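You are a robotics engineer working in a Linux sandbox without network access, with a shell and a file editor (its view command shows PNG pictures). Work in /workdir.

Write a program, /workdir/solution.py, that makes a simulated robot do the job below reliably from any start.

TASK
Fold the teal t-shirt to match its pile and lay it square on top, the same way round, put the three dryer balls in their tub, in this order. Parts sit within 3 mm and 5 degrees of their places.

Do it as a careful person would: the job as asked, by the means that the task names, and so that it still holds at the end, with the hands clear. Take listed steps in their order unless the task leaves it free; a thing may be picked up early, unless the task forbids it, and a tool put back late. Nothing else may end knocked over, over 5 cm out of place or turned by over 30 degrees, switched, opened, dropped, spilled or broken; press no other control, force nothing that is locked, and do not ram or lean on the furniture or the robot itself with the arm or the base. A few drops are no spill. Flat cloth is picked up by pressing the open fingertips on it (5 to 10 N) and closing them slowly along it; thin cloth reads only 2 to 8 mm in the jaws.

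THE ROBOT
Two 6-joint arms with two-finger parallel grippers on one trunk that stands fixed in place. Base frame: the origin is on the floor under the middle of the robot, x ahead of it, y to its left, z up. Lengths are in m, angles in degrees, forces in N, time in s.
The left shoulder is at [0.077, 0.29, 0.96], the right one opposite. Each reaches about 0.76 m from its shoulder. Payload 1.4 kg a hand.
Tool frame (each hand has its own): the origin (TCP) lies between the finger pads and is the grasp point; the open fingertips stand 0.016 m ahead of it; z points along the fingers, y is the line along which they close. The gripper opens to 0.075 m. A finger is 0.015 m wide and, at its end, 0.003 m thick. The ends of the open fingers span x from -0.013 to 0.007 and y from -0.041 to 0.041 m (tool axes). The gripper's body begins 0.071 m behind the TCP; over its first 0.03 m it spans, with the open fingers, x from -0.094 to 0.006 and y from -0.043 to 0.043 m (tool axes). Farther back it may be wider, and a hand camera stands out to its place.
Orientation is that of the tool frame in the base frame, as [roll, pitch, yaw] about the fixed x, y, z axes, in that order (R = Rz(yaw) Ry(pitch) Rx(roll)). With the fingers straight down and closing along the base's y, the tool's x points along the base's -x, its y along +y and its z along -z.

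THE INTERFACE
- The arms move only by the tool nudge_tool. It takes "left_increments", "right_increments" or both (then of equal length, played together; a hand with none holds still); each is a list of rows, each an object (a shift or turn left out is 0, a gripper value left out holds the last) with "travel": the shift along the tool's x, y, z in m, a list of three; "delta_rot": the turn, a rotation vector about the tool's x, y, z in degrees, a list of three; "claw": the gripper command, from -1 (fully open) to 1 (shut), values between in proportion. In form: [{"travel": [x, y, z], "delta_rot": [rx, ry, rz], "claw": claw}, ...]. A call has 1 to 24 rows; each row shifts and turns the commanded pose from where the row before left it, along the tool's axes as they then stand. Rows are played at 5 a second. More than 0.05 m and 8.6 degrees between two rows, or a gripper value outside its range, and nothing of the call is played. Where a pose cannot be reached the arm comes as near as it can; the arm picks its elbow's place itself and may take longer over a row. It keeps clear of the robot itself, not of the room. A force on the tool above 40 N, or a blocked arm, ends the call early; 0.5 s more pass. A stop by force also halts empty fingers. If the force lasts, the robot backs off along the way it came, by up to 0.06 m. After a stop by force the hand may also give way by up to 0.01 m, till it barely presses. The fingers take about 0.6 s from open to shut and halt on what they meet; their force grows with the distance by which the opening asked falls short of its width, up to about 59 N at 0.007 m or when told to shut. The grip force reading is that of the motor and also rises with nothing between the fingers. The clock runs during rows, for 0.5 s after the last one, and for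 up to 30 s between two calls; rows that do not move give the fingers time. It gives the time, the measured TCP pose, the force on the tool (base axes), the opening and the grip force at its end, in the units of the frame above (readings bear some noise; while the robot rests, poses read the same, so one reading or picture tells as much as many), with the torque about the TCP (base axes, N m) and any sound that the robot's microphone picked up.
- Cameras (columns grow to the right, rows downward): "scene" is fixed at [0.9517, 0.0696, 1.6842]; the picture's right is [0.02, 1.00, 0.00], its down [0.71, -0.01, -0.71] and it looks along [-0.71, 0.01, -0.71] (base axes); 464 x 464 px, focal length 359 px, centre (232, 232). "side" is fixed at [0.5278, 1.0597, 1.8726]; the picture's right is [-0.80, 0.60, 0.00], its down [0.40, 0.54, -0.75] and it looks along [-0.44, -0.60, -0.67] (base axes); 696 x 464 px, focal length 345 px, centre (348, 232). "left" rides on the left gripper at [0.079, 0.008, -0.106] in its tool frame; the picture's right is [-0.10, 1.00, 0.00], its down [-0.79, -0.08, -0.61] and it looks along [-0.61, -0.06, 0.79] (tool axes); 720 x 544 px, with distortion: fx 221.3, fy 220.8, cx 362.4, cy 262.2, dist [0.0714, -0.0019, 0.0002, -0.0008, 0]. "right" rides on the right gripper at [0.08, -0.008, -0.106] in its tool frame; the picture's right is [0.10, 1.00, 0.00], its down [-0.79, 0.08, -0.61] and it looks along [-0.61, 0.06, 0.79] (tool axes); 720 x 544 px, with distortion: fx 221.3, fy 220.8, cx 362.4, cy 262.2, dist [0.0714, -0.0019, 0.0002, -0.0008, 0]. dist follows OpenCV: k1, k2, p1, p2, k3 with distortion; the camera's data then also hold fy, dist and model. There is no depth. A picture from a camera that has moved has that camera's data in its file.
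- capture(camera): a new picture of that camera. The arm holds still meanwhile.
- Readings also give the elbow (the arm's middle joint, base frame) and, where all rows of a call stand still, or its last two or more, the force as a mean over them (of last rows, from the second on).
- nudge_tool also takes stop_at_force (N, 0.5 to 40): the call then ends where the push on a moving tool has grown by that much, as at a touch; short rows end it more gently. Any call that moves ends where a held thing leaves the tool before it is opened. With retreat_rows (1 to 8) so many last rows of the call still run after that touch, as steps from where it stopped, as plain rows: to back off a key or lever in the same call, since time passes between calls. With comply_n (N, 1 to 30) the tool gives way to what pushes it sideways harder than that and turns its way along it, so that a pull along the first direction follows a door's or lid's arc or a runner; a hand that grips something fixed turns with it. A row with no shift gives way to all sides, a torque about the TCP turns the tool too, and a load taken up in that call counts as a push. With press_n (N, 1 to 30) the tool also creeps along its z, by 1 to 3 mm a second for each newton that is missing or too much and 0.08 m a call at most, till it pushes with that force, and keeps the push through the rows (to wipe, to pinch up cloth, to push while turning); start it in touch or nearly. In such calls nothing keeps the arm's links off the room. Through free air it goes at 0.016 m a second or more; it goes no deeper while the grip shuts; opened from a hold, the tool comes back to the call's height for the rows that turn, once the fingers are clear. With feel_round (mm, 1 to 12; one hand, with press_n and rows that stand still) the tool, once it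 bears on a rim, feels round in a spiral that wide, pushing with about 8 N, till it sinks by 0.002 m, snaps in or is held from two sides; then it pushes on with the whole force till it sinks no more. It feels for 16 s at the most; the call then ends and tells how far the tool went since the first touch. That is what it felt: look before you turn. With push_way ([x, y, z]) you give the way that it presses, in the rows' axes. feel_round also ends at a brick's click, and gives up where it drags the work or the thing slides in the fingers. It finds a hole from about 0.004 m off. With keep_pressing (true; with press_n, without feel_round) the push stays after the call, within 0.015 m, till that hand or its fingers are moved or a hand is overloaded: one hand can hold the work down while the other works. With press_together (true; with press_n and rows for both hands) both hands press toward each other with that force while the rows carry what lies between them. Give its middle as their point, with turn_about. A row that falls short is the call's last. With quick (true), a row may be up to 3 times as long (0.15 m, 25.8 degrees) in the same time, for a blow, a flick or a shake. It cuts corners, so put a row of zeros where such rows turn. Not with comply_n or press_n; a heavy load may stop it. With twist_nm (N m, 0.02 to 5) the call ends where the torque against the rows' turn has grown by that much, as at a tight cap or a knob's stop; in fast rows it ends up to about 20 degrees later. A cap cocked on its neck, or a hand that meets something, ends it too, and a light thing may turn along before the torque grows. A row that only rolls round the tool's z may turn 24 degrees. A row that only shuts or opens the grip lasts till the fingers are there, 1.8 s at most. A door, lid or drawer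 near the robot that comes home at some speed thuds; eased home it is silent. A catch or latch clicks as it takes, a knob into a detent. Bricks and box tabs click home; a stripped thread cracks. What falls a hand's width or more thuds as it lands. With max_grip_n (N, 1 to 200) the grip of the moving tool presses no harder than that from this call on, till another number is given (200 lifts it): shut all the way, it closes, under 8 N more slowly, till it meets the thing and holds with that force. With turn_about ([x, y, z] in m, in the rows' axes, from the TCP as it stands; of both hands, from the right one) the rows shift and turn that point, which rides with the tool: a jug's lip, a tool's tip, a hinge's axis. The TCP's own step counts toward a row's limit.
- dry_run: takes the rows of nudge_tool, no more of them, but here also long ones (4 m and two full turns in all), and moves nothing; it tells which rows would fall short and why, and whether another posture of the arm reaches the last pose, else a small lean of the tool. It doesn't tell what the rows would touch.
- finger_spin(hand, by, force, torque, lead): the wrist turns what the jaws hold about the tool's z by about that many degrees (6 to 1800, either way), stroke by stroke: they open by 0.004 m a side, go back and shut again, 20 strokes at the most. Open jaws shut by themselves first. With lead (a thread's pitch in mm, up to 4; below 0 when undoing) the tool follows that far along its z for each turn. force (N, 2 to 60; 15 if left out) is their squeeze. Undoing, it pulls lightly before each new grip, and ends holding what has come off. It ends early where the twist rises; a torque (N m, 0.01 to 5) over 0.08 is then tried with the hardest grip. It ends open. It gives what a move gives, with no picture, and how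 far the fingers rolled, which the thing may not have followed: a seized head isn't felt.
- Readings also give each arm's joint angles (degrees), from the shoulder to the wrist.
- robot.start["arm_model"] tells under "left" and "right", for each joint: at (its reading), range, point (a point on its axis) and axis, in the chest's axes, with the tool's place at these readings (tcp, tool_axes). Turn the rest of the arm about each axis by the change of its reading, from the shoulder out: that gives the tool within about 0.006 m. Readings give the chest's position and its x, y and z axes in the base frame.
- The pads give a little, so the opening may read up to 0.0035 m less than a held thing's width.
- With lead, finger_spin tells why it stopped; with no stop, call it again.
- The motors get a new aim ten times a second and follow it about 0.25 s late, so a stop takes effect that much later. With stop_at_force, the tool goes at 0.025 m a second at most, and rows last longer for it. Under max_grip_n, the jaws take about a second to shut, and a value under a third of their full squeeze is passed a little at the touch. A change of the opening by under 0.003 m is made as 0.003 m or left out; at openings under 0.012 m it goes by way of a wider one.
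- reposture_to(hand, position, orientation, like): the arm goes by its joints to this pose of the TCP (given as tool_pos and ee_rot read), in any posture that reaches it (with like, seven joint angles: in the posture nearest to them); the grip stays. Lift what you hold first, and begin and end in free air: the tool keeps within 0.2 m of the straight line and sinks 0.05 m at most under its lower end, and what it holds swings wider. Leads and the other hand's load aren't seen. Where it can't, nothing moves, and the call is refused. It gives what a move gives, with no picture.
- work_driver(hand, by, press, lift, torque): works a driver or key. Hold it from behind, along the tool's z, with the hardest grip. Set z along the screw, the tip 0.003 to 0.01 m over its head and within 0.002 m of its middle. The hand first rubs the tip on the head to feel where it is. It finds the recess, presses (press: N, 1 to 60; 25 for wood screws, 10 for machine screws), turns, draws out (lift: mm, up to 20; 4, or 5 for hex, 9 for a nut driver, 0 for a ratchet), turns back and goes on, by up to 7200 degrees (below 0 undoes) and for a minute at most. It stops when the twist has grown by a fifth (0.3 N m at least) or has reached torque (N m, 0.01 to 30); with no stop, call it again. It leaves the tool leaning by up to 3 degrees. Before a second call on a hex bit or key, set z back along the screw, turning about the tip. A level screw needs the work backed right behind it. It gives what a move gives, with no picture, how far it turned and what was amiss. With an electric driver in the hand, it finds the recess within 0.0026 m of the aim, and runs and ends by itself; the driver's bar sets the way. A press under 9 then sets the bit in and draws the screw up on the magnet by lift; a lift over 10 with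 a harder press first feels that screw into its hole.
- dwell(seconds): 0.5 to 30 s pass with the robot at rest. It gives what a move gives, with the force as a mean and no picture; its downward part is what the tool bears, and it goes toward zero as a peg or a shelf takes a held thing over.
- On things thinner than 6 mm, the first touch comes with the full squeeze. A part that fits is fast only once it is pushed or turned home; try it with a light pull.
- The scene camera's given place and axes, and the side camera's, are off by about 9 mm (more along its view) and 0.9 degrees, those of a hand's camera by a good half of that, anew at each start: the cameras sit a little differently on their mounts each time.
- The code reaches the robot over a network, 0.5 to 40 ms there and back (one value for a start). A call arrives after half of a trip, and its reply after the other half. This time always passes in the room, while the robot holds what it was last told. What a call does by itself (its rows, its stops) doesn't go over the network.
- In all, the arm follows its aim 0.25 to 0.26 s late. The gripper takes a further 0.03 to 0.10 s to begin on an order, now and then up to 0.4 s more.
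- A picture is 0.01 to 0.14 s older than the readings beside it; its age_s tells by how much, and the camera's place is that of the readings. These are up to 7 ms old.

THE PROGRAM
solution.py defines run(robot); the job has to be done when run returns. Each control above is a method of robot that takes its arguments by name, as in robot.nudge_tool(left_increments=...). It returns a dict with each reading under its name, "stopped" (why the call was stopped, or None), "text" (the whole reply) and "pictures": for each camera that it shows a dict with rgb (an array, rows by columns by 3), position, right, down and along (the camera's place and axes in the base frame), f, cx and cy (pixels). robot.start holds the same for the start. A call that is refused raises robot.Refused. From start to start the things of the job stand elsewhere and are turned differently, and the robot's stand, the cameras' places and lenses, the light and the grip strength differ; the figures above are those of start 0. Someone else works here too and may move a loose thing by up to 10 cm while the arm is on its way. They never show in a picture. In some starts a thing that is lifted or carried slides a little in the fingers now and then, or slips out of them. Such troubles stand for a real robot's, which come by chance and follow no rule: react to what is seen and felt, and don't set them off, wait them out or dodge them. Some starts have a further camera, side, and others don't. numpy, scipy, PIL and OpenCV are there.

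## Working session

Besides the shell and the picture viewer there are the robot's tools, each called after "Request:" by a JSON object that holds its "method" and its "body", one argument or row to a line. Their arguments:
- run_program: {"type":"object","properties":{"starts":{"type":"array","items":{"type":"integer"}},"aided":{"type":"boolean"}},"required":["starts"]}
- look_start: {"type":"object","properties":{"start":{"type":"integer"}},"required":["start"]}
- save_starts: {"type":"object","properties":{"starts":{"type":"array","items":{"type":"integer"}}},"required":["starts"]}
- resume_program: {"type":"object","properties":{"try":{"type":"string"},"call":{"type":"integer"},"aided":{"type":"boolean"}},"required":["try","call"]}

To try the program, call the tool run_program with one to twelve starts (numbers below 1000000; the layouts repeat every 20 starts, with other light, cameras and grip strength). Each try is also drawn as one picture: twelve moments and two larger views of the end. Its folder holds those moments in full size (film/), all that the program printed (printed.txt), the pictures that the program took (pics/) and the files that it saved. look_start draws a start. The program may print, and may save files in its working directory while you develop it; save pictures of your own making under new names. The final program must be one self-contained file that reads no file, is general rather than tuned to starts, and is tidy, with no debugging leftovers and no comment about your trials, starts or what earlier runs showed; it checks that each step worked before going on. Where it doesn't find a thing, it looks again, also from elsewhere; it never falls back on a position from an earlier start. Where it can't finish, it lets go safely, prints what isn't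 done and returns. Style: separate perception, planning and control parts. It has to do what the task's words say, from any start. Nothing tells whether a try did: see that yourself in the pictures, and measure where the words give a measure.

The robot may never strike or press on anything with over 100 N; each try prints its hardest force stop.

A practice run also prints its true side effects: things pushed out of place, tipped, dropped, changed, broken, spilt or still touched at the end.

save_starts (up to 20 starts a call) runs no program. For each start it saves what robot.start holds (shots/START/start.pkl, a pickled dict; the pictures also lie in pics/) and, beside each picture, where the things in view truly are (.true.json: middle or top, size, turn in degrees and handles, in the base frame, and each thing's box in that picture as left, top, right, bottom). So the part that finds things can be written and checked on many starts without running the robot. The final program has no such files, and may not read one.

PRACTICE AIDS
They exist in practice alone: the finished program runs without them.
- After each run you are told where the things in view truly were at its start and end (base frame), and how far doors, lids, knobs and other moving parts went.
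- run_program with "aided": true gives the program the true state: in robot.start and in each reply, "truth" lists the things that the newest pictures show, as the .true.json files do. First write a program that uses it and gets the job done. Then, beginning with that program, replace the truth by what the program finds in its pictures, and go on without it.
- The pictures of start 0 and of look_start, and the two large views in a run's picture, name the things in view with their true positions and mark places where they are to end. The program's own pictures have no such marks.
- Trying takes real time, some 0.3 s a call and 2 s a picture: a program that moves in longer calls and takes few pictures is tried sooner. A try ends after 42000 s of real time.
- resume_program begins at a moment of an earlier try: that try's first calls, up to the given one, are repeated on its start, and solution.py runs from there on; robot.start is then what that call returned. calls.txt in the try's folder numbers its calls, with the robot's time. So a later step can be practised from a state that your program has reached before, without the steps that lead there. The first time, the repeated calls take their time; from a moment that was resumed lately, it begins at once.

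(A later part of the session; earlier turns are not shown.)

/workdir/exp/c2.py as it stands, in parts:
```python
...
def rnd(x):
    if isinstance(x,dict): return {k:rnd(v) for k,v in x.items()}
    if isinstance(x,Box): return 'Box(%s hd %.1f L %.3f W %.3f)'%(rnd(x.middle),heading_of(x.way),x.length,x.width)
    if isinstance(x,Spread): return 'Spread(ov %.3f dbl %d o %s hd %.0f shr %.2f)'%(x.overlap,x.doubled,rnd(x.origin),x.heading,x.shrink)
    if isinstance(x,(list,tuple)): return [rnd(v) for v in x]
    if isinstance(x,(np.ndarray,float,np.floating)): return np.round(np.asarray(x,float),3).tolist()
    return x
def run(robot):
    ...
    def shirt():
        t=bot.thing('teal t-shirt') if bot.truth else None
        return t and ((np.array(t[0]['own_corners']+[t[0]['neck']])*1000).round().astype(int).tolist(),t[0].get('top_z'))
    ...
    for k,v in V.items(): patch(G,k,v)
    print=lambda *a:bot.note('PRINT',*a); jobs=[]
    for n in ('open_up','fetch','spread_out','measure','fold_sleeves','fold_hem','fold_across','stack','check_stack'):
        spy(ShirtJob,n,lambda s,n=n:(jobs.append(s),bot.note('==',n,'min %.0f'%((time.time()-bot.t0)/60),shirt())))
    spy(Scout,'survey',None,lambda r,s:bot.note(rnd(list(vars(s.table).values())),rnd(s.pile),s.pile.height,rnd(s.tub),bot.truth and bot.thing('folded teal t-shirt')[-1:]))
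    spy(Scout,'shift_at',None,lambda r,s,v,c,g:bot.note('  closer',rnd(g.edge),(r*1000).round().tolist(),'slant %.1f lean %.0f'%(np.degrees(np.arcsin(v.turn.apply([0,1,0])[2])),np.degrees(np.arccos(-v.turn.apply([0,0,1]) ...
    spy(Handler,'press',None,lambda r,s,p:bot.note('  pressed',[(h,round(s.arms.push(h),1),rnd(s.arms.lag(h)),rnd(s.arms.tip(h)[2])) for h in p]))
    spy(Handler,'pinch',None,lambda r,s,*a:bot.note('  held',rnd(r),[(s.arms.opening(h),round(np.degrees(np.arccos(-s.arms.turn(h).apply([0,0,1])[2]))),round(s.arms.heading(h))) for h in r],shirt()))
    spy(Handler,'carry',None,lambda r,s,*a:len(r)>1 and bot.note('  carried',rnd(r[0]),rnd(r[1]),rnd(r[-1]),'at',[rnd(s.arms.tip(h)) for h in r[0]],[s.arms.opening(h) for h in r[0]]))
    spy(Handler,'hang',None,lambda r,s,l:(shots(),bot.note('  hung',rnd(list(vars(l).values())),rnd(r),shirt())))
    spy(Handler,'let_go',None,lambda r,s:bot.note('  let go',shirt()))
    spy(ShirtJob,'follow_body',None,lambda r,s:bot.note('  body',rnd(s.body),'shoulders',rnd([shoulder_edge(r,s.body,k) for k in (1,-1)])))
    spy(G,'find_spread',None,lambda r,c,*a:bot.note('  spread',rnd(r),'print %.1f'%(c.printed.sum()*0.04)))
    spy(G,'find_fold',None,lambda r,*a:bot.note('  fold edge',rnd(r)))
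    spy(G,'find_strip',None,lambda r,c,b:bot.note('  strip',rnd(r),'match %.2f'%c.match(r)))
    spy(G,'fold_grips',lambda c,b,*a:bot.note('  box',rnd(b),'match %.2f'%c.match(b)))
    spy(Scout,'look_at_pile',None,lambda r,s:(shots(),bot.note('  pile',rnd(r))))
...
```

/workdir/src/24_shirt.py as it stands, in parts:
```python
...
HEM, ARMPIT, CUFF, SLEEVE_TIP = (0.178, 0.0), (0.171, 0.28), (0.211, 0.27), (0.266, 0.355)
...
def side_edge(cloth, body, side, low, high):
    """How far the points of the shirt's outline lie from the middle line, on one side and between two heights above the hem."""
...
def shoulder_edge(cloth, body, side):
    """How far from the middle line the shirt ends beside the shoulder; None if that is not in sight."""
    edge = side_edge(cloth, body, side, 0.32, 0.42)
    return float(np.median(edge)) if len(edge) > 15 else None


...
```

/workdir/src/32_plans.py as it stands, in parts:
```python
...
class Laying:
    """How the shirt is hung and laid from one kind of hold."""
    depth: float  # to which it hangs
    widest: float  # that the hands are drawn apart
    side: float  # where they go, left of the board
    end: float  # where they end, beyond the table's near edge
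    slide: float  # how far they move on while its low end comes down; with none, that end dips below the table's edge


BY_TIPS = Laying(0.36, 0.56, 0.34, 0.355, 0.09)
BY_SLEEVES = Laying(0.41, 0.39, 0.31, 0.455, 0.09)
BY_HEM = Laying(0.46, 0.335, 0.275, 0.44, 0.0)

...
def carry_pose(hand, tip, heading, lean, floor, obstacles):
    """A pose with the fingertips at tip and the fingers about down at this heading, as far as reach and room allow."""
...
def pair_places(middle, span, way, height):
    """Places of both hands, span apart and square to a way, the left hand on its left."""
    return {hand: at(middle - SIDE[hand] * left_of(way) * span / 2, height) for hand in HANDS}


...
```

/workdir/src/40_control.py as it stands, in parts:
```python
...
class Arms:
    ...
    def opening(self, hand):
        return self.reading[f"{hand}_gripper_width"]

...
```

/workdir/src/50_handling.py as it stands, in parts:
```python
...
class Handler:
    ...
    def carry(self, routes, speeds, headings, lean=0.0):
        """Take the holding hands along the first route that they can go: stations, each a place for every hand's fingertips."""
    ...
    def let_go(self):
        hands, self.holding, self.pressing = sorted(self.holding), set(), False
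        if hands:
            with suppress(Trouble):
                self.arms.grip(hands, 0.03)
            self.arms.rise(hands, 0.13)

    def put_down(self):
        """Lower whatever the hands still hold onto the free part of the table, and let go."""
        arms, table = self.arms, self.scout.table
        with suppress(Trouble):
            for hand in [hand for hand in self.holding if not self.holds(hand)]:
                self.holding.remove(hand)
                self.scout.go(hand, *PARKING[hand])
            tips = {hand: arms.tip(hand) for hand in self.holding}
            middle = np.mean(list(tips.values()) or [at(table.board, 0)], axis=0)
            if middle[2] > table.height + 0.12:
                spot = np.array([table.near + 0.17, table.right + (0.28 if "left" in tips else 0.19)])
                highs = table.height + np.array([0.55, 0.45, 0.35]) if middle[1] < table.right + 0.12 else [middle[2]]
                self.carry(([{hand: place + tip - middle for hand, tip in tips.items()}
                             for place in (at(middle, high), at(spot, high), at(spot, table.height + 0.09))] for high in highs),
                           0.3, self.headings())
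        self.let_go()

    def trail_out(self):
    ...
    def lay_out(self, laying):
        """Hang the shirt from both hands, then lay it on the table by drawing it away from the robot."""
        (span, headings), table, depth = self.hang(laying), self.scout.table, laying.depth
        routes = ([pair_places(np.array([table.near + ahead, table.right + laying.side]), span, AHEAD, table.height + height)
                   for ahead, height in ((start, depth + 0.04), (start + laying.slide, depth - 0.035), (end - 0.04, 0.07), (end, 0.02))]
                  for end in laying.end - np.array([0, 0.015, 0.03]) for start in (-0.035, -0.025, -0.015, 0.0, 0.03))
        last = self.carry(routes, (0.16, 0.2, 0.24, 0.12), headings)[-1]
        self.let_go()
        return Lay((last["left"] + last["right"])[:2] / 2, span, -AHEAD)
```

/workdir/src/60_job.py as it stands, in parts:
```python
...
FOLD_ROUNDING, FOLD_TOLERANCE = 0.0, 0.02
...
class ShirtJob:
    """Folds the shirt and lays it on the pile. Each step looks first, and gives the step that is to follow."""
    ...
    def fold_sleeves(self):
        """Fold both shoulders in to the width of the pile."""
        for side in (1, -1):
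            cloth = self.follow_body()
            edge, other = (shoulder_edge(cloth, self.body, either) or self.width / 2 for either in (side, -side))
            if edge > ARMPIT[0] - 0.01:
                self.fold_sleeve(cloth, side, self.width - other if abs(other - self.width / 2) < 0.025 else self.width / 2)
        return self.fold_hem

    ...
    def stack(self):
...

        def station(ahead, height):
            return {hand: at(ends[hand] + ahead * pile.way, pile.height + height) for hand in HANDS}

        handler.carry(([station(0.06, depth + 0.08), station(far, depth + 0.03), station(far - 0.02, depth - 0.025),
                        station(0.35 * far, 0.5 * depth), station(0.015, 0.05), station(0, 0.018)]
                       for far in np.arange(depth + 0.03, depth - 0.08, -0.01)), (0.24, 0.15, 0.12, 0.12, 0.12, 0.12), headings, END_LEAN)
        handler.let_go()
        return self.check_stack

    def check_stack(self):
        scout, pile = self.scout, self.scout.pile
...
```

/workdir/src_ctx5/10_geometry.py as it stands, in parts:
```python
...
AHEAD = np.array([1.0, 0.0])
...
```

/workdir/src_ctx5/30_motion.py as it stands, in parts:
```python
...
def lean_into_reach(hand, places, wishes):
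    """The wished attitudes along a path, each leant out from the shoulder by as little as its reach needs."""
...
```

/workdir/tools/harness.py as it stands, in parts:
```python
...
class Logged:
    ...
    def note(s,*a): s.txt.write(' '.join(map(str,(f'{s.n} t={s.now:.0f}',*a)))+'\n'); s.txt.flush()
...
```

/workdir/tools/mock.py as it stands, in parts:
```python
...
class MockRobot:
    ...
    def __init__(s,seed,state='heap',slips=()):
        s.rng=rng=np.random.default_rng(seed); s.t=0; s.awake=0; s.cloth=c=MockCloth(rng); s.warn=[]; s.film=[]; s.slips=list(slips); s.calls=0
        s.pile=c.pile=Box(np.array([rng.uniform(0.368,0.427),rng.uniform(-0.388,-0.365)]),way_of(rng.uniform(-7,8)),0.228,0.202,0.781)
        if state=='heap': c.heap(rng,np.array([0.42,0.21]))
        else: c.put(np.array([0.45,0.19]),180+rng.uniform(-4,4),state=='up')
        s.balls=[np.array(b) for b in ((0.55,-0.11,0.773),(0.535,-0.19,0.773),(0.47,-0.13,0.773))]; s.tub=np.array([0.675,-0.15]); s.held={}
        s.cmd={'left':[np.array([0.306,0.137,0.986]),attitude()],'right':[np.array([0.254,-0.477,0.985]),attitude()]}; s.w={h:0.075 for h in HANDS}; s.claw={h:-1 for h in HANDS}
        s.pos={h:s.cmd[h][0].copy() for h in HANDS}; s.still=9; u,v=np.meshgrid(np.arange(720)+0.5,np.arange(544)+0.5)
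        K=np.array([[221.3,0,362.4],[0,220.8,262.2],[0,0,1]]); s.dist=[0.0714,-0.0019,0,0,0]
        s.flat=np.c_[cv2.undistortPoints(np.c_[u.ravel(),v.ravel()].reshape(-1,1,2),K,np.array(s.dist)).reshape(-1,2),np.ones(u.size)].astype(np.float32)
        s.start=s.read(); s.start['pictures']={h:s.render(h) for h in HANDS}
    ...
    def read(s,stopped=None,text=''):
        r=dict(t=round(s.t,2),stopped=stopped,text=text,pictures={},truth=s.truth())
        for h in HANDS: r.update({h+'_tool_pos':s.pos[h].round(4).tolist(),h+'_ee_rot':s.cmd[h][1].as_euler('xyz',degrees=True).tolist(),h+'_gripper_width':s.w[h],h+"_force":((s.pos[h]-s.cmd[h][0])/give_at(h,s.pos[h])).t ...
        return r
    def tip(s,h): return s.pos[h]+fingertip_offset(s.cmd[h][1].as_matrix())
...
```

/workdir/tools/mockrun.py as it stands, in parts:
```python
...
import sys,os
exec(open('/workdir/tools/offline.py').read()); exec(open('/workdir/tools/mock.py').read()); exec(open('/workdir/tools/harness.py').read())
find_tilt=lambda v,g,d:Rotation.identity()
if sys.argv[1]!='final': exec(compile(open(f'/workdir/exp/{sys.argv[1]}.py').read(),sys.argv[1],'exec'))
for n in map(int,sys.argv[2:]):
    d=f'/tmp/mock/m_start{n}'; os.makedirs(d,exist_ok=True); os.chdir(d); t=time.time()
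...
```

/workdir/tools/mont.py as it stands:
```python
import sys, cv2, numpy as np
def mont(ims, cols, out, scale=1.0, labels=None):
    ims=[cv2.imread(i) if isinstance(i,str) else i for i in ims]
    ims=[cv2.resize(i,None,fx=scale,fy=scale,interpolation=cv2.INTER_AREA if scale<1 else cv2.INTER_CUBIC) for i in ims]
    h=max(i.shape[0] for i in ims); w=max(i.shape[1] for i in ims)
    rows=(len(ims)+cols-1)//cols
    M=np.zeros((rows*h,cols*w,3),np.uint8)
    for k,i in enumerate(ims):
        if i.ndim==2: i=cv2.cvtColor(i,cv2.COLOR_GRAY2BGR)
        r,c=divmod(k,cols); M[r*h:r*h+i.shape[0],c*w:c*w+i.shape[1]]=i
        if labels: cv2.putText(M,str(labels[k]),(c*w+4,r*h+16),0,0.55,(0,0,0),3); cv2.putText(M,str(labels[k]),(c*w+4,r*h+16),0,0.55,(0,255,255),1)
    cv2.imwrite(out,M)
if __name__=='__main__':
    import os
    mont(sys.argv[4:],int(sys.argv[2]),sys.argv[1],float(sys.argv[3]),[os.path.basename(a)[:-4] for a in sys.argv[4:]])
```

```bash
cd /workdir; sed -i 's/np.arccos(-\([a-z.()_]*\.apply(\[0,0,1\])\[2\]\))/np.arccos(min(1,-\1))/g' exp/c2.py; grep -n arccos exp/c2.py | cut -c1-330; grep -v "closer\|pressed" /tmp/mock/m_start1/notes.txt | cut -c1-250 | sed -n 1,90p
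```

```text
35:    spy(Scout,'shift_at',None,lambda r,s,v,c,g:bot.note('  closer',rnd(g.edge),(r*1000).round().tolist(),'slant %.1f lean %.0f'%(np.degrees(np.arcsin(v.turn.apply([0,1,0])[2])),np.degrees(np.arccos(min(1,-v.turn.apply([0,0,1])[2]))))))
37:    spy(Handler,'pinch',None,lambda r,s,*a:bot.note('  held',rnd(r),[(s.arms.opening(h),round(np.degrees(np.arccos(min(1,-s.arms.turn(h).apply([0,0,1])[2])))),round(s.arms.heading(h))) for h in r],shirt()))
0 t=0 variant {}
15 t=10 [0.741, 0.222, 0.596, -0.07, [0.61, -0.149]] Box([0.399, -0.366] hd -4.6 L 0.229 W 0.204) 0.7813 Box([0.669, -0.154] hd 0.0 L 0.124 W 0.124) [{'name': 'folded teal t-shirt', 'centre': [np.float64(0.39819747585731513), np.float64(-0.3661393349
15 t=10 == open_up min 0 ([[423, 144, 742], [429, 143, 742], [417, 282, 742], [446, 210, 742], [413, 157, 746]], 0.75)
28 t=19   held {'left': [0.415, 0.128]} [(0.004, 0, 0)] ([[413, 128, 742], [421, 148, 742], [411, 285, 742], [446, 209, 742], [429, 148, 742]], 0.75)
31 t=25   carried {'left': [0.377, 0.039, 1.191]} {'left': [0.342, -0.05, 1.341]} {'left': [0.412, 0.536, 0.761]} at [[0.412, 0.536, 0.761]] [0.004]
36 t=29   let go ([[441, 507, 742], [408, 531, 742], [360, 356, 742], [420, 369, 742], [419, 508, 751]], 0.75)
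44 t=37   held {'left': [0.346, 0.338]} [(0.004, 0, -38)] ([[441, 507, 742], [408, 531, 742], [346, 344, 742], [408, 354, 742], [410, 506, 744]], 0.75)
47 t=43   carried {'left': [0.344, 0.147, 1.191]} {'left': [0.342, -0.05, 1.341]} {'left': [0.412, 0.536, 0.761]} at [[0.412, 0.536, 0.761]] [0.004]
52 t=47   let go ([[436, 298, 742], [417, 265, 742], [400, 526, 742], [413, 498, 742], [399, 331, 755]], 0.75)
60 t=55   held {'left': [0.385, 0.208]} [(0.004, 0, -8)] ([[436, 298, 742], [416, 240, 742], [400, 525, 742], [413, 498, 742], [399, 331, 755]], 0.75)
63 t=61   carried {'left': [0.364, 0.08, 1.191]} {'left': [0.342, -0.05, 1.341]} {'left': [0.412, 0.536, 0.761]} at [[0.412, 0.536, 0.761]] [0.004]
73 t=68   held {'right': [0.363, 0.078]} [(0.004, 3, -22)] ([[373, 323, 742], [449, 513, 742], [322, 227, 742], [363, 80, 742], [372, 195, 742]], 0.75)
81 t=72   hung [0.36, 0.56, 0.34, 0.355, 0.09] [0.479, {'right': -16.355, 'left': -1.355}] ([[359, 348, 906], [372, 500, 1113], [357, 403, 854], [362, 30, 1161], [378, 156, 974]], 0.75)
83 t=77   carried {'left': [0.187, 0.51, 1.141], 'right': [0.187, 0.03, 1.141]} {'left': [0.277, 0.51, 1.066], 'right': [0.277, 0.03, 1.066]} {'left': [0.577, 0.51, 0.761], 'right': [0.577, 0.03, 0.761]} at [[0.577, 0.51, 0.761], [0.577, 0.03, 0.761]
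85 t=80   let go ([[347, 344, 742], [559, 512, 742], [355, 385, 742], [575, 39, 742], [385, 149, 742]], 0.75)
85 t=80 == spread_out min 0 ([[347, 344, 742], [559, 512, 742], [355, 385, 742], [575, 39, 742], [385, 149, 742]], 0.75)
92 t=84   spread Spread(ov 0.906 dbl 1 o [0.047, 0.222] hd 44 shr 0.85) print 18.9
102 t=93   held {'left': [0.324, 0.313], 'right': [0.555, 0.048]} [(0.004, 0, -75), (0.004, 36, 0)] ([[346, 344, 742], [559, 512, 742], [350, 373, 742], [539, 60, 742], [386, 150, 742]], 0.75)
110 t=97   hung [0.412, 0.39, 0.31, 0.455, 0.09] [0.392, {'right': -40.133, 'left': -115.133}] ([[390, 57, 833], [363, 412, 817], [357, 422, 1146], [353, 48, 1195], [352, 240, 1177]], 0.75)
113 t=103   carried {'left': [0.187, 0.436, 1.193], 'right': [0.187, 0.044, 1.193]} {'left': [0.277, 0.436, 1.118], 'right': [0.277, 0.044, 1.118]} {'left': [0.677, 0.436, 0.761], 'right': [0.677, 0.044, 0.761]} at [[0.677, 0.435, 0.761], [0.677, 0.0
115 t=106   let go ([[308, 55, 742], [291, 411, 742], [620, 449, 742], [698, 51, 742], [681, 241, 742]], 0.75)
115 t=106 == spread_out min 0 ([[308, 55, 742], [291, 411, 742], [620, 449, 742], [698, 51, 742], [681, 241, 742]], 0.75)
122 t=110   spread Spread(ov 0.917 dbl 1 o [0.011, 0.383] hd -3 shr 0.99) print 0.0
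122 t=110 PRINT starting over: the shirt would come to lie front up
122 t=110 == open_up min 0 ([[308, 55, 742], [291, 411, 742], [620, 449, 742], [698, 51, 742], [681, 241, 742]], 0.75)
135 t=120   held {'left': [0.308, 0.061]} [(0.004, 0, -45)] ([[308, 61, 742], [285, 402, 742], [619, 449, 742], [690, 61, 742], [679, 239, 742]], 0.75)
137 t=125   carried {'left': [0.325, 0.006, 1.191]} {'left': [0.342, -0.05, 1.341]} {'left': [0.412, 0.536, 0.761]} at [[0.412, 0.536, 0.761]] [0.004]
147 t=133   held {'right': [0.322, 0.001]} [(0.004, 0, -30)] ([[412, 536, 761], [360, 217, 742], [322, 0, 742], [345, 199, 742], [323, 81, 752]], 0.75)
153 t=136   hung [0.36, 0.56, 0.34, 0.355, 0.09] [0.563, {'right': -20.415, 'left': -35.415}] ([[362, 550, 1161], [373, 328, 906], [362, -10, 1161], [360, 413, 805], [371, 141, 893]], 0.75)
155 t=141   carried {'left': [0.187, 0.552, 1.141], 'right': [0.187, -0.012, 1.141]} {'left': [0.277, 0.552, 1.066], 'right': [0.277, -0.012, 1.066]} {'left': [0.577, 0.552, 0.761], 'right': [0.577, -0.012, 0.761]} at [[0.577, 0.55, 0.761], [0.577, -
157 t=143   let go ([[564, 542, 742], [341, 317, 742], [556, 41, 742], [263, 412, 742], [354, 139, 742]], 0.75)
157 t=143 == spread_out min 0 ([[564, 542, 742], [341, 317, 742], [556, 41, 742], [263, 412, 742], [354, 139, 742]], 0.75)
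164 t=147   spread Spread(ov 0.893 dbl 1 o [0.047, 0.204] hd 40 shr 0.98) print 0.0
174 t=156   held {'left': [0.277, 0.319], 'right': [0.528, 0.037]} [(0.004, 0, -75), (0.004, 33, -8)] ([[564, 542, 742], [341, 317, 742], [544, 28, 742], [262, 408, 742], [355, 138, 742]], 0.75)
180 t=160   hung [0.412, 0.39, 0.31, 0.455, 0.09] [0.395, {'right': -48.713, 'left': -116.213}] ([[314, 398, 799], [360, 61, 814], [360, 33, 1197], [344, 469, 1133], [384, 240, 1147]], 0.75)
183 t=166   carried {'left': [0.187, 0.437, 1.193], 'right': [0.187, 0.043, 1.193]} {'left': [0.277, 0.437, 1.118], 'right': [0.277, 0.043, 1.118]} {'left': [0.677, 0.437, 0.761], 'right': [0.677, 0.043, 0.761]} at [[0.677, 0.435, 0.761], [0.677, 0.0
185 t=169   let go ([[274, 406, 742], [286, 50, 742], [661, 68, 742], [638, 432, 742], [652, 240, 742]], 0.75)
185 t=169 == spread_out min 0 ([[274, 406, 742], [286, 50, 742], [661, 68, 742], [638, 432, 742], [652, 240, 742]], 0.75)
192 t=174   spread Spread(ov 0.894 dbl 1 o [0.001, 0.396] hd -3 shr 1.01) print 58.7
202 t=183   held {'left': [0.277, 0.388], 'right': [0.287, 0.07]} [(0.004, 0, 45), (0.004, 0, -225)] ([[277, 388, 742], [289, 68, 742], [639, 61, 746], [634, 432, 742], [642, 240, 742]], 0.75)
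208 t=186   hung [0.46, 0.335, 0.275, 0.44, 0.0] [0.32, {'right': -227.104, 'left': 42.896}] ([[362, 365, 1261], [362, 45, 1261], [307, 29, 862], [316, 380, 862], [311, 207, 801]], 0.75)
211 t=192   carried {'left': [0.207, 0.365, 1.241], 'right': [0.207, 0.045, 1.241]} {'left': [0.207, 0.365, 1.166], 'right': [0.207, 0.045, 1.166]} {'left': [0.662, 0.365, 0.761], 'right': [0.662, 0.045, 0.761]} at [[0.662, 0.365, 0.761], [0.662, 0.0
213 t=195   let go ([[654, 360, 742], [655, 48, 742], [281, 6, 742], [337, 402, 742], [271, 205, 743]], 0.75)
213 t=195 == measure min 0 ([[654, 360, 742], [655, 48, 742], [281, 6, 742], [337, 402, 742], [271, 205, 743]], 0.75)
220 t=200   spread Spread(ov 0.849 dbl 0 o [0.005, 0.48] hd 180 shr 0.91) print 0.0
220 t=200 == fold_sleeves min 0 ([[654, 360, 742], [655, 48, 742], [281, 6, 742], [337, 402, 742], [271, 205, 743]], 0.75)
226 t=202   body Box([0.475, 0.188] hd -169.9 L 0.416 W 0.356) shoulders [0.157, 0.144]
232 t=205   body Box([0.475, 0.188] hd -169.9 L 0.416 W 0.356) shoulders [0.157, 0.144]
232 t=205 == fold_hem min 0 ([[654, 360, 742], [655, 48, 742], [281, 6, 742], [337, 402, 742], [271, 205, 743]], 0.75)
238 t=208   body Box([0.475, 0.188] hd -169.9 L 0.416 W 0.356) shoulders [0.157, 0.144]
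244 t=214   held {'left': [0.629, 0.028]} [(0.004, 39, -8)] ([[661, 346, 742], [645, 33, 742], [285, 2, 742], [335, 402, 742], [271, 203, 742]], 0.75)
246 t=217   carried {'left': [0.622, 0.057, 0.779]} {'left': [0.613, 0.104, 0.809]} {'left': [0.599, 0.183, 0.761]} at [[0.599, 0.183, 0.761]] [0.004]
248 t=220   let go ([[662, 345, 742], [600, 159, 742], [318, 8, 742], [335, 402, 742], [271, 203, 743]], 0.75)
254 t=222   body Box([0.479, 0.18] hd -169.9 L 0.416 W 0.356) shoulders [0.126, 0.145]
260 t=229   held {'left': [0.627, 0.364]} [(0.004, 27, 7)] ([[660, 362, 742], [595, 157, 742], [313, 4, 742], [335, 403, 742], [271, 202, 743]], 0.75)
262 t=231   carried {'left': [0.63, 0.34, 0.772]} {'left': [0.636, 0.302, 0.797]} {'left': [0.648, 0.237, 0.761]} at [[0.648, 0.237, 0.761]] [0.004]
264 t=233   let go ([[644, 310, 742], [595, 157, 742], [297, 4, 742], [362, 400, 742], [292, 208, 742]], 0.75)
270 t=236   body Box([0.481, 0.16] hd -169.9 L 0.416 W 0.356) shoulders [0.119, 0.114]
276 t=239   body Box([0.481, 0.16] hd -169.9 L 0.416 W 0.356) shoulders [0.119, 0.114]
282 t=245   held {'left': [0.639, 0.304]} [(0.004, 27, 7)] ([[639, 306, 742], [595, 157, 742], [297, 4, 742], [361, 400, 742], [292, 208, 742]], 0.75)
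284 t=248   carried {'left': [0.642, 0.289, 0.762]} {'left': [0.647, 0.262, 0.779]} {'left': [0.655, 0.218, 0.761]} at [[0.655, 0.218, 0.761]] [0.004]
286 t=250   let go ([[643, 219, 742], [595, 157, 742], [296, 4, 742], [401, 386, 742], [301, 208, 742]], 0.75)
286 t=250 == fold_across min 1 ([[643, 219, 742], [595, 157, 742], [296, 4, 742], [401, 386, 742], [301, 208, 742]], 0.75)
292 t=253   body Box([0.481, 0.16] hd -169.9 L 0.416 W 0.356) shoulders [0.121, 0.102]
292 t=253   strip Box([0.47, 0.203] hd -166.9 L 0.421 W 0.315) match 0.64
292 t=253 PRINT starting over: the sides did not fold straight
292 t=253 == open_up min 1 ([[643, 219, 742], [595, 157, 742], [296, 4, 742], [401, 386, 742], [301, 208, 742]], 0.75)
304 t=262   held {'left': [0.304, -0.006]} [(0.004, 0, -38)] ([[642, 220, 742], [586, 155, 742], [304, -6, 742], [401, 386, 742], [299, 205, 742]], 0.75)
306 t=267   carried {'left': [0.323, -0.028, 1.191]} {'left': [0.342, -0.05, 1.341]} {'left': [0.412, 0.536, 0.761]} at [[0.412, 0.536, 0.761]] [0.004]
311 t=271   let go ([[369, 80, 742], [311, 193, 742], [408, 537, 742], [388, 153, 742], [474, 331, 742]], 0.75)
318 t=278 Traceback (most recent call last):
  File "c2", line 50, in run
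  File "src", line 1805, in run
  File "src", line 1507, in run
  File "c2", line 22, in new
  File "src", line 1532, in open_up
  File "c2", line 23, in new
  File "c2", line 37, in <lambda>
ValueError: cannot convert float NaN to integer
```

View /workdir/view/m1.png

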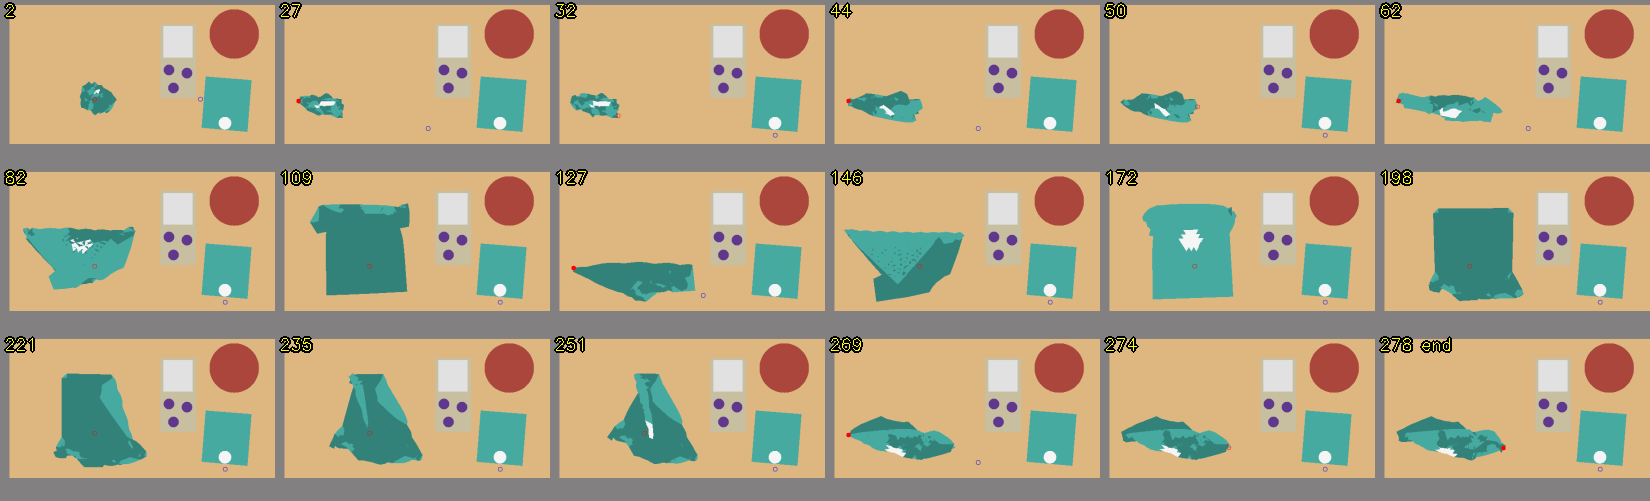

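```bash
cd /workdir; grep -h "hung" runs/009_start{0,3,4,6,7}/notes.txt | cut -c1-200; cat > /tmp/r.py <<'E'
exec(open('/workdir/tools/offline.py').read())
def ok(hand,tip,hd):
    try:
        p,w=carry_pose(hand,np.array(tip),hd,0,0.74,[]); t=lean_into_reach(hand,p[None],Rotation.concatenate([w]))[0]; return round(np.degrees(np.arccos(min(1,-t.apply([0,0,1])[2]))))
    except Trouble: return None
for hd in (0,45,90):
  for y in (0.37,0.39,0.41,0.43,0.45):
    print('hd',hd,'y',y,[[ok('left',(x,y,z),hd) for x in (0.16,0.17,0.18,0.19,0.2,0.21)] for z in (1.28,1.25,1.22,1.16)])
for hd in (-45,45,135):
  for y in (0.05,0.07,0.09,0.11,0.13): print('right',hd,y,[ok('right',(x,y,0.76),hd) for x in (0.63,0.645,0.66,0.675,0.69,0.705)])
E
python /tmp/r.py | sed 's/None/--/g'
```

```text
67 t=60   hung [0.514, {'right': -5.527, 'left': -5.768}] ([[338, 509, 1118], [334, 387, 1005], [341, 16, 1165], [334, 306, 901], [387, 78, 1041]], 1.186)
99 t=86   hung [0.374, {'right': -47.855, 'left': -130.526}] ([[394, 336, 829], [365, 55, 819], [347, 1, 1204], [342, 413, 1201], [316, 129, 1161]], 1.209)
66 t=57   hung [0.532, {'left': -4.303, 'right': -4.474}] ([[361, 557, 1165], [377, 362, 943], [404, 34, 1111], [316, 335, 878], [343, 94, 1014]], 1.178)
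96 t=83   hung [0.389, {'left': -124.051, 'right': -41.58}] ([[377, 371, 799], [381, 73, 779], [381, -44, 1112], [325, 420, 1156], [314, 167, 1188]], 1.203)
67 t=60   hung [0.547, {'left': -21.621, 'right': -14.004}] ([[353, 544, 1168], [294, 276, 1079], [407, 19, 1155], [317, 227, 1031], [327, 89, 1038]], 1.193)
101 t=86   hung [0.443, {'left': -111.719, 'right': -51.525}] ([[367, 356, 788], [376, 45, 780], [396, -21, 1136], [334, 443, 1157], [311, 156, 1200]], 1.216)
68 t=60   hung [0.53, {'right': 23.658, 'left': -36.577}] ([[345, 537, 1161], [318, 376, 966], [313, 34, 1117], [338, 337, 878], [359, 85, 1007]], 1.18)
100 t=87   hung [0.404, {'right': -46.37, 'left': -113.835}] ([[380, 347, 806], [370, 23, 833], [369, 42, 1217], [314, 419, 1154], [306, 183, 1171]], 1.225)
85 t=78   hung [0.515, {'right': 15.014, 'left': -0.131}] ([[331, 520, 1114], [317, 378, 985], [313, 43, 1199], [365, 354, 858], [358, 101, 980]], 1.199)
119 t=106   hung [0.417, {'right': -47.402, 'left': -114.592}] ([[388, 372, 798], [354, 37, 811], [341, -14, 1204], [317, 426, 1164], [316, 166, 1163]], 1.205)
hd 0 y 0.37 [[--, --, --, --, --, --], [--, --, --, --, --, --], [--, --, --, --, --, 58], [--, --, --, 50, 46, 44]]
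hd 0 y 0.39 [[--, --, --, --, --, 72], [--, --, --, --, --, 62], [--, --, --, --, 58, 56], [--, --, 52, 48, 46, 44]]
hd 0 y 0.41 [[--, --, --, 130, 72, 66], [--, --, --, 130, 62, 60], [--, --, --, 60, 56, 54], [--, 52, 46, 44, 44, 42]]
hd 0 y 0.43 [[--, 130, 126, 68, 66, 64], [--, 130, 66, 62, 60, 58], [--, --, 58, 56, 54, 52], [48, 46, 44, 42, 42, 40]]
hd 0 y 0.45 [[124, 68, 66, 64, 62, 62], [66, 62, 60, 58, 58, 56], [58, 56, 54, 52, 52, 50], [44, 42, 42, 40, 40, 38]]
hd 45 y 0.37 [[--, --, --, --, --, --], [--, --, --, --, --, 64], [--, --, --, --, 60, 56], [--, --, 50, 48, 46, 44]]
hd 45 y 0.39 [[--, --, --, --, 68, 66], [--, --, --, 64, 62, 60], [--, --, 58, 58, 56, 56], [50, 48, 46, 46, 44, 44]]
hd 45 y 0.41 [[--, 68, 66, 66, 66, 64], [64, 62, 62, 60, 60, 60], [58, 58, 56, 56, 54, 54], [48, 46, 44, 44, 42, 42]]
hd 45 y 0.43 [[68, 66, 66, 64, 64, 64], [62, 60, 60, 60, 58, 58], [56, 56, 54, 54, 54, 52], [44, 44, 44, 42, 42, 40]]
hd 45 y 0.45 [[66, 64, 64, 64, 64, 62], [60, 60, 58, 58, 58, 56], [54, 54, 54, 52, 52, 52], [42, 42, 42, 40, 40, 40]]
hd 90 y 0.37 [[--, --, --, --, --, --], [--, --, --, --, --, --], [--, --, --, --, --, --], [--, --, --, --, --, 50]]
hd 90 y 0.39 [[--, --, --, --, --, 128], [--, --, --, --, --, 128], [--, --, --, --, --, 126], [--, --, --, --, 48, 44]]
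hd 90 y 0.41 [[--, --, --, 130, 124, 68], [--, --, --, 130, 68, 62], [--, --, --, --, 58, 56], [--, 52, 48, 46, 44, 42]]
hd 90 y 0.43 [[--, 130, 126, 68, 66, 64], [--, 130, 64, 62, 60, 58], [--, 60, 56, 56, 54, 52], [46, 44, 44, 42, 42, 40]]
hd 90 y 0.45 [[68, 66, 64, 64, 62, 62], [62, 60, 60, 58, 58, 56], [56, 54, 54, 52, 52, 50], [42, 42, 42, 40, 40, 38]]
right -45 0.05 [38, 40, 44, 48, 54, 58]
right -45 0.07 [40, 44, 48, 52, 58, 64]
right -45 0.09 [42, 46, 50, 56, 62, --]
right -45 0.11 [46, 50, 54, 60, --, --]
right -45 0.13 [50, 54, 60, --, --, --]
right 45 0.05 [44, 48, 52, 56, 56, 62]
right 45 0.07 [48, 50, 54, 56, 62, 68]
right 45 0.09 [50, 54, 56, 62, 62, --]
right 45 0.11 [54, 56, 62, 62, 68, --]
right 45 0.13 [56, 62, 62, 68, --, --]
right 135 0.05 [34, 38, 42, 46, 50, 56]
right 135 0.07 [36, 40, 44, 48, 54, 60]
right 135 0.09 [40, 44, 48, 52, 58, --]
right 135 0.11 [44, 48, 52, 58, --, --]
right 135 0.13 [48, 52, 58, --, --, --]
```

```bash
cd /workdir; cat > tools/ed.py <<'E'
def sub(path, old, new, count=1):
    path='/workdir/'+path; t=open(path).read(); assert old in t, (path, old[:60]); open(path,'w').write(t.replace(old,new,count))
def cut(path, start, end, new):
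    path='/workdir/'+path; t=open(path).read(); i=t.index(start); j=t.index(end,i) if end else len(t); open(path,'w').write(t[:i]+new+t[j:])
G,K,S,T,M,P,C,H,J=['src/'+n+'.py' for n in '10_geometry 20_camera 22_scene 24_shirt 30_motion 32_plans 40_control 50_handling 60_job'.split()]
E
python - <<'E'
exec(open('tools/ed.py').read())
sub(P,'BY_HEM = Laying(0.46, 0.335, 0.275, 0.44, 0.0)','BY_HEM = Laying(0.47, 0.335, 0.315, 0.44, 0.0)')
cut(H,'        routes = ([pair_places(np.array([table.near + ahead','        self.let_go()\n        return Lay','''
        def station(ahead, height):
            return pair_places(np.array([table.near + ahead, table.right + laying.side]), span, AHEAD, table.height + height)

        starts = (-0.035, -0.025, -0.015, 0.0, 0.03)
        first = self.carry(([station(start, depth + 0.04)] for start in starts), 0.15, headings)[0]
        start = first["left"][0] - table.near
        last = self.carry(([station(start + laying.slide, depth - 0.04), station(end - 0.04, 0.07), station(end, 0.02)]
                           for end in laying.end - np.array([0, 0.015, 0.03])), (0.2, laying.speed, 0.12), headings)[-1]
''')
sub(P,"that end dips below the table's edge\n","that end dips below the table's edge\n    speed: float = 0.24\n")
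sub(J,'''            edge, other = (shoulder_edge(cloth, self.body, either) or self.width / 2 for either in (side, -side))
            if edge > ARMPIT[0] - 0.01:
''','''            if side_edge(cloth, self.body, side, 0.25, 0.48).max(initial=0) > self.width / 2 + 2 * FOLD_TOLERANCE:
                other = shoulder_edge(cloth, self.body, -side) or self.width / 2
''')
sub('tools/mock.py',"np.array([0.45,0.19]),180","np.array([0.425,0.245]),180")
sub('tools/mockrun.py',"for n in map(int","if os.environ.get('STATE','heap')!='heap':\n    _ou=ShirtJob.open_up; ShirtJob.open_up=lambda s:s.measure if s.starts==1 else None\nfor n in map(int")
sub('exp/c2.py',"lambda r,s,*a:len(r)>1 and bot.note('  carried',rnd(r[0]),rnd(r[1]),rnd(r[-1]),'at',[rnd(s.arms.tip(h)) for h in r[0]],[s.arms.opening(h) for h in r[0]])","lambda r,s,*a:bot.note('  carried',[rnd(list(q.values())) for q in r[:2]+r[2:][-1:]],'at',[rnd(s.arms.tip(h)) for h in r[0]],[s.arms.opening(h) for h in r[0]],shirt())")
E
export OMP_NUM_THREADS=1; (STATE=flat timeout 500 python tools/mockrun.py c2 3 > /tmp/m1.txt 2>&1 &  timeout 500 python tools/mockrun.py c2 1 > /tmp/m2.txt 2>&1; wait); cat /tmp/m1.txt /tmp/m2.txt | cut -c1-400;  grep -v "closer\|pressed" /tmp/mock/m_start3/notes.txt | cut -c1-280 | sed -n 3,60p
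```

```text
48 t=32 PRINT fold_sleeves: the shirt no longer lies flat
54 t=35 PRINT fold_sleeves: the shirt no longer lies flat
60 t=38 PRINT fold_sleeves: the shirt no longer lies flat
60 t=38 PRINT starting over: the step does not come off
133 t=92 PRINT Done: the shirt lies on its pile and the balls are in their tub.
min 0
3 real 11 sim 92 awake 8 []
125 t=111 PRINT starting over: the shirt would come to lie front up
424 t=355 PRINT Done: the shirt lies on its pile and the balls are in their tub.
min 1
1 real 43 sim 355 awake 152 []
15 t=10 == open_up min 0 ([[648, 426, 742], [652, 70, 742], [298, -22, 742], [292, 509, 742], [187, 242, 742]], 0.75)
15 t=10 == measure min 0 ([[648, 426, 742], [652, 70, 742], [298, -22, 742], [292, 509, 742], [187, 242, 742]], 0.75)
22 t=13   spread Spread(ov 0.967 dbl 0 o [-0.005, 0.478] hd 181 shr 0.99) print 0.0
22 t=13 == fold_sleeves min 0 ([[648, 426, 742], [652, 70, 742], [298, -22, 742], [292, 509, 742], [187, 242, 742]], 0.75)
28 t=16   body Box([0.414, 0.243] hd -178.7 L 0.470 W 0.356) shoulders [0.228, 0.227]
34 t=22   held {'left': [0.297, -0.014]} [(0.004, 0, 0)] ([[646, 426, 742], [654, 70, 742], [297, -16, 742], [326, 442, 742], [354, 238, 742]], 0.75)
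36 t=25   carried [[[0.296, 0.029, 0.794]], [[0.295, 0.096, 0.836]], [[0.292, 0.208, 0.786]]] at [[0.292, 0.208, 0.786]] [0.004] ([[646, 426, 742], [653, 69, 742], [292, 208, 786], [326, 442, 742], [353, 238, 742]], 0.75)
38 t=26   fold edge 0.092
40 t=27   carried [[[0.293, 0.192, 0.781]], [[0.293, 0.188, 0.765]]] at [[0.293, 0.188, 0.765]] [0.004] ([[646, 426, 742], [653, 70, 742], [293, 188, 765], [326, 442, 742], [353, 238, 742]], 0.75)
42 t=29   let go ([[646, 426, 742], [653, 70, 742], [330, 178, 742], [326, 442, 742], [353, 238, 742]], 0.75)
48 t=32 PRINT fold_sleeves: the shirt no longer lies flat
48 t=32   let go ([[646, 426, 742], [653, 70, 742], [330, 178, 742], [326, 442, 742], [353, 238, 742]], 0.75)
48 t=32 == fold_sleeves min 0 ([[646, 426, 742], [653, 70, 742], [330, 178, 742], [326, 442, 742], [353, 238, 742]], 0.75)
54 t=35 PRINT fold_sleeves: the shirt no longer lies flat
54 t=35   let go ([[646, 426, 742], [653, 70, 742], [330, 178, 742], [326, 442, 742], [353, 238, 742]], 0.75)
54 t=35 == fold_sleeves min 0 ([[646, 426, 742], [653, 70, 742], [330, 178, 742], [326, 442, 742], [353, 238, 742]], 0.75)
60 t=38 PRINT fold_sleeves: the shirt no longer lies flat
60 t=38   let go ([[646, 426, 742], [653, 70, 742], [330, 178, 742], [326, 442, 742], [353, 238, 742]], 0.75)
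60 t=38 PRINT starting over: the step does not come off
60 t=38 == open_up min 0 ([[646, 426, 742], [653, 70, 742], [330, 178, 742], [326, 442, 742], [353, 238, 742]], 0.75)
60 t=38 == balls [{'name': 'teal t-shirt', 'own_corners': [[0.646, 0.426, 0.742], [0.653, 0.07, 0.742], [0.33, 0.178, 0.742], [0.326, 0.442, 0.742]], 'neck': [0.353, 0.238, 0.742], 'centre': [0.43, 0.246, 0.743], 'lies_open': 0, 'top_z': 0.75}]
70 t=43   balls [[[0.47, -0.131, 0.774], [0.535, -0.19, 0.774], [0.55, -0.111, 0.774]], []] Box([0.669, -0.152] hd 0.0 L 0.124 W 0.124) [[0.55, -0.11, 0.773], [0.535, -0.19, 0.773], [0.47, -0.13, 0.773]]
91 t=59   balls [[[0.535, -0.19, 0.774], [0.55, -0.111, 0.774]], [[0.649, -0.176, 0.774]]] Box([0.669, -0.152] hd 0.0 L 0.124 W 0.124) [[0.55, -0.11, 0.773], [0.535, -0.19, 0.773], [0.6461371134020618, -0.17531134020618544, 0.776]]
112 t=75   balls [[[0.55, -0.111, 0.774]], [[0.698, -0.128, 0.774], [0.649, -0.176, 0.774]]] Box([0.67, -0.151] hd 0.0 L 0.126 W 0.126) [[0.55, -0.11, 0.773], [0.6928597938144331, -0.12868865979381436, 0.776], [0.6461371134020618, -0.17531134020618544, 0.776]]
133 t=92   balls [[], [[0.649, -0.174, 0.774], [0.648, -0.127, 0.774], [0.696, -0.128, 0.774]]] Box([0.67, -0.151] hd 0.0 L 0.126 W 0.126) [[0.6460752577319585, -0.12662680412371133, 0.776], [0.6928597938144331, -0.12868865979381436, 0.776], [0.6461371134020618, -0.17531134020618
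133 t=92 missing 0
133 t=92   let go ([[646, 426, 742], [653, 70, 742], [330, 178, 742], [326, 442, 742], [353, 238, 742]], 0.75)
133 t=92 PRINT Done: the shirt lies on its pile and the balls are in their tub.
```

View /workdir/view/m3.png

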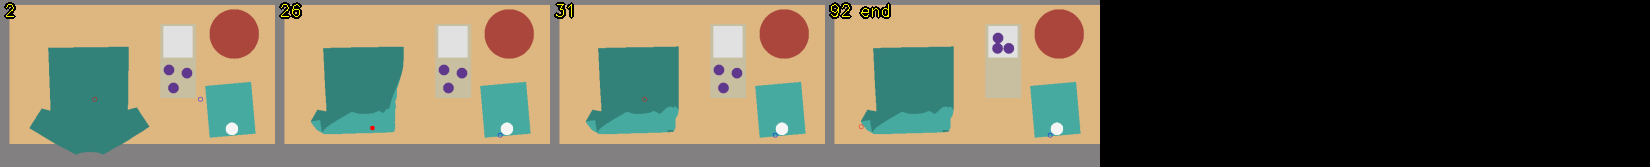

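```bash
cd /workdir; sed -i 's/np.array(\[0.425,0.245\]),180/np.array([0.452,0.245]),180/' tools/mock.py; export OMP_NUM_THREADS=1; STATE=flat timeout 500 python tools/mockrun.py c2 3;  grep -v "closer\|pressed" /tmp/mock/m_start3/notes.txt | cut -c1-260 | sed -n 3,44p; python -c "
import cv2,numpy as np
a=cv2.imread('view/m1.png'); b=cv2.imread('view/m3.png'); cv2.imwrite('view/a.png',np.vstack([a,b]))"
```

```text
222 t=171 PRINT Done: the shirt lies on its pile and the balls are in their tub.
min 0
3 real 18 sim 171 awake 43 []
15 t=10 == open_up min 0 ([[675, 426, 742], [679, 70, 742], [325, -22, 742], [319, 509, 742], [214, 242, 742]], 0.75)
15 t=10 == measure min 0 ([[675, 426, 742], [679, 70, 742], [325, -22, 742], [319, 509, 742], [214, 242, 742]], 0.75)
22 t=13   spread Spread(ov 0.967 dbl 0 o [0.002, 0.478] hd 180 shr 0.98) print 0.0
22 t=13 == fold_sleeves min 0 ([[675, 426, 742], [679, 70, 742], [325, -22, 742], [319, 509, 742], [214, 242, 742]], 0.75)
28 t=16   body Box([0.441, 0.245] hd -179.3 L 0.470 W 0.356) shoulders [0.227, 0.225]
34 t=22   held {'left': [0.324, -0.014]} [(0.004, 0, 0)] ([[675, 426, 742], [679, 70, 742], [324, -16, 742], [316, 506, 742], [216, 237, 733]], 0.75)
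36 t=25   carried [[[0.323, 0.03, 0.795]], [[0.322, 0.099, 0.839]], [[0.321, 0.213, 0.786]]] at [[0.321, 0.213, 0.786]] [0.004] ([[675, 426, 742], [678, 69, 742], [321, 213, 786], [316, 506, 742], [216, 237, 732]], 0.75)
38 t=26   fold edge 0.116
40 t=27   carried [[[0.321, 0.23, 0.781]], [[0.321, 0.234, 0.765]]] at [[0.321, 0.234, 0.765]] [0.004] ([[675, 426, 742], [673, 70, 742], [321, 234, 765], [316, 506, 742], [216, 237, 732]], 0.75)
42 t=29   let go ([[675, 426, 742], [679, 69, 742], [364, 216, 742], [316, 506, 742], [216, 237, 733]], 0.75)
48 t=32   body Box([0.441, 0.245] hd -179.3 L 0.470 W 0.356) shoulders [0.117, 0.225]
55 t=39   held {'left': [0.314, 0.496]} [(0.004, 0, 0)] ([[674, 426, 742], [679, 69, 742], [364, 216, 742], [314, 500, 742], [217, 243, 733]], 0.75)
57 t=42   carried [[[0.315, 0.451, 0.798]], [[0.316, 0.378, 0.845]], [[0.317, 0.256, 0.786]]] at [[0.317, 0.256, 0.786]] [0.004] ([[654, 415, 742], [679, 69, 742], [364, 216, 742], [317, 256, 786], [217, 243, 733]], 0.75)
59 t=42   fold edge 0.109
61 t=44   carried [[[0.317, 0.231, 0.781]], [[0.318, 0.225, 0.765]]] at [[0.317, 0.225, 0.765]] [0.004] ([[665, 346, 742], [679, 69, 742], [364, 216, 742], [318, 225, 765], [217, 243, 733]], 0.75)
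63 t=46   let go ([[665, 345, 742], [679, 69, 742], [364, 216, 742], [325, 226, 742], [217, 243, 733]], 0.75)
63 t=46 == fold_hem min 0 ([[665, 345, 742], [679, 69, 742], [364, 216, 742], [325, 226, 742], [217, 243, 733]], 0.75)
69 t=49   body Box([0.441, 0.245] hd -179.3 L 0.470 W 0.356) shoulders [0.115, 0.095]
75 t=55   held {'left': [0.645, 0.072]} [(0.004, 39, -7)] ([[672, 341, 742], [654, 51, 742], [365, 216, 742], [326, 227, 742], [218, 243, 733]], 0.75)
77 t=57   carried [[[0.645, 0.1, 0.776]], [[0.644, 0.145, 0.805]], [[0.643, 0.22, 0.761]]] at [[0.643, 0.22, 0.761]] [0.004] ([[672, 341, 742], [633, 218, 742], [375, 221, 742], [326, 227, 742], [218, 241, 742]], 0.75)
79 t=60   let go ([[672, 341, 742], [630, 225, 742], [358, 214, 742], [326, 227, 742], [221, 242, 752]], 0.75)
85 t=63   body Box([0.443, 0.243] hd -179.3 L 0.470 W 0.356) shoulders [0.102, 0.097]
91 t=65   body Box([0.443, 0.243] hd -179.3 L 0.470 W 0.356) shoulders [0.102, 0.097]
97 t=68   body Box([0.443, 0.243] hd -179.3 L 0.470 W 0.356) shoulders [0.102, 0.097]
97 t=68 == fold_across min 0 ([[672, 341, 742], [630, 225, 742], [358, 214, 742], [326, 227, 742], [221, 242, 752]], 0.75)
103 t=71   body Box([0.443, 0.243] hd -179.3 L 0.470 W 0.356) shoulders [0.102, 0.097]
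103 t=71   strip Box([0.448, 0.247] hd -176.4 L 0.462 W 0.208) match 0.94
109 t=77   held {'left': [0.661, 0.259]} [(0.004, 33, 0)] ([[670, 341, 742], [635, 224, 742], [358, 214, 742], [330, 227, 742], [219, 242, 742]], 0.75)
111 t=82   carried [[[0.584, 0.252, 0.832]], [[0.468, 0.245, 0.906]], [[0.275, 0.233, 0.771]]] at [[0.275, 0.233, 0.771]] [0.004] ([[393, 179, 742], [407, 238, 742], [355, 211, 742], [340, 218, 742], [218, 241, 739]], 0.75)
113 t=84   let go ([[392, 179, 742], [407, 238, 742], [355, 211, 742], [340, 218, 742], [218, 241, 748]], 0.75)
113 t=84 == stack min 0 ([[392, 179, 742], [407, 238, 742], [355, 211, 742], [340, 218, 742], [218, 241, 748]], 0.75)
120 t=88   pile Box([0.373, -0.383] hd 3.8 L 0.230 W 0.204)
126 t=91   box Box([0.333, 0.232] hd -7.0 L 0.245 W 0.221) match 0.86
136 t=100   held {'left': [0.412, 0.3], 'right': [0.439, 0.137]} [(0.004, 15, -90), (0.004, 30, 75)] ([[392, 179, 742], [405, 234, 742], [357, 213, 742], [342, 230, 742], [228, 248, 742]], 0.75)
138 t=103   carried [[[0.317, 0.315, 0.914], [0.344, 0.146, 0.914]], [[0.349, 0.311, 1.067], [0.376, 0.142, 1.067]]] at [[0.35, 0.308, 1.067], [0.376, 0.145, 1.067]] [0.004, 0.004] ([[307, 331, 879], [334, 152, 895], [348, 169, 891], [345, 329, 968], [327, 287
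141 t=111   carried [[[0.358, -0.304, 1.077], [0.322, -0.471, 1.077]], [[0.543, -0.291, 1.027], [0.508, -0.458, 1.027]], [[0.298, -0.308, 0.799], [0.262, -0.475, 0.799]]] at [[0.297, -0.31, 0.799], [0.263, -0.472, 0.799]] [0.004, 0.004] ([[442, -287, 783], [37
143 t=113   let go ([[443, -288, 783], [378, -475, 783], [399, -476, 783], [354, -308, 783], [423, -325, 795]], 0.75)
143 t=113 == check_stack min 0 ([[443, -288, 783], [378, -475, 783], [399, -476, 783], [354, -308, 783], [423, -325, 795]], 0.75)
150 t=118 == balls [{'name': 'teal t-shirt', 'own_corners': [[0.443, -0.288, 0.783], [0.378, -0.475, 0.783], [0.399, -0.476, 0.783], [0.354, -0.308, 0.783]], 'neck': [0.423, -0.325, 0.795], 'centre': [0.358, -0.38, 0.791], 'lies_open': 0, 'top_z': 0.75}]
159 t=122   balls [[[0.47, -0.131, 0.774], [0.535, -0.19, 0.774], [0.55, -0.111, 0.774]], []] Box([0.669, -0.152] hd 0.0 L 0.124 W 0.124) [[0.55, -0.11, 0.773], [0.535, -0.19, 0.773], [0.47, -0.13, 0.773]]
180 t=139   balls [[[0.535, -0.19, 0.774], [0.55, -0.111, 0.774]], [[0.649, -0.176, 0.774]]] Box([0.669, -0.152] hd 0.0 L 0.124 W 0.124) [[0.55, -0.11, 0.773], [0.535, -0.19, 0.773], [0.646137113402062, -0.17531134020618502, 0.776]]
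201 t=155   balls [[[0.55, -0.111, 0.774]], [[0.698, -0.128, 0.774], [0.649, -0.176, 0.774]]] Box([0.67, -0.151] hd 0.0 L 0.126 W 0.126) [[0.55, -0.11, 0.773], [0.6928597938144333, -0.12868865979381394, 0.776], [0.646137113402062, -0.17531134020618502, 0.776]]
```

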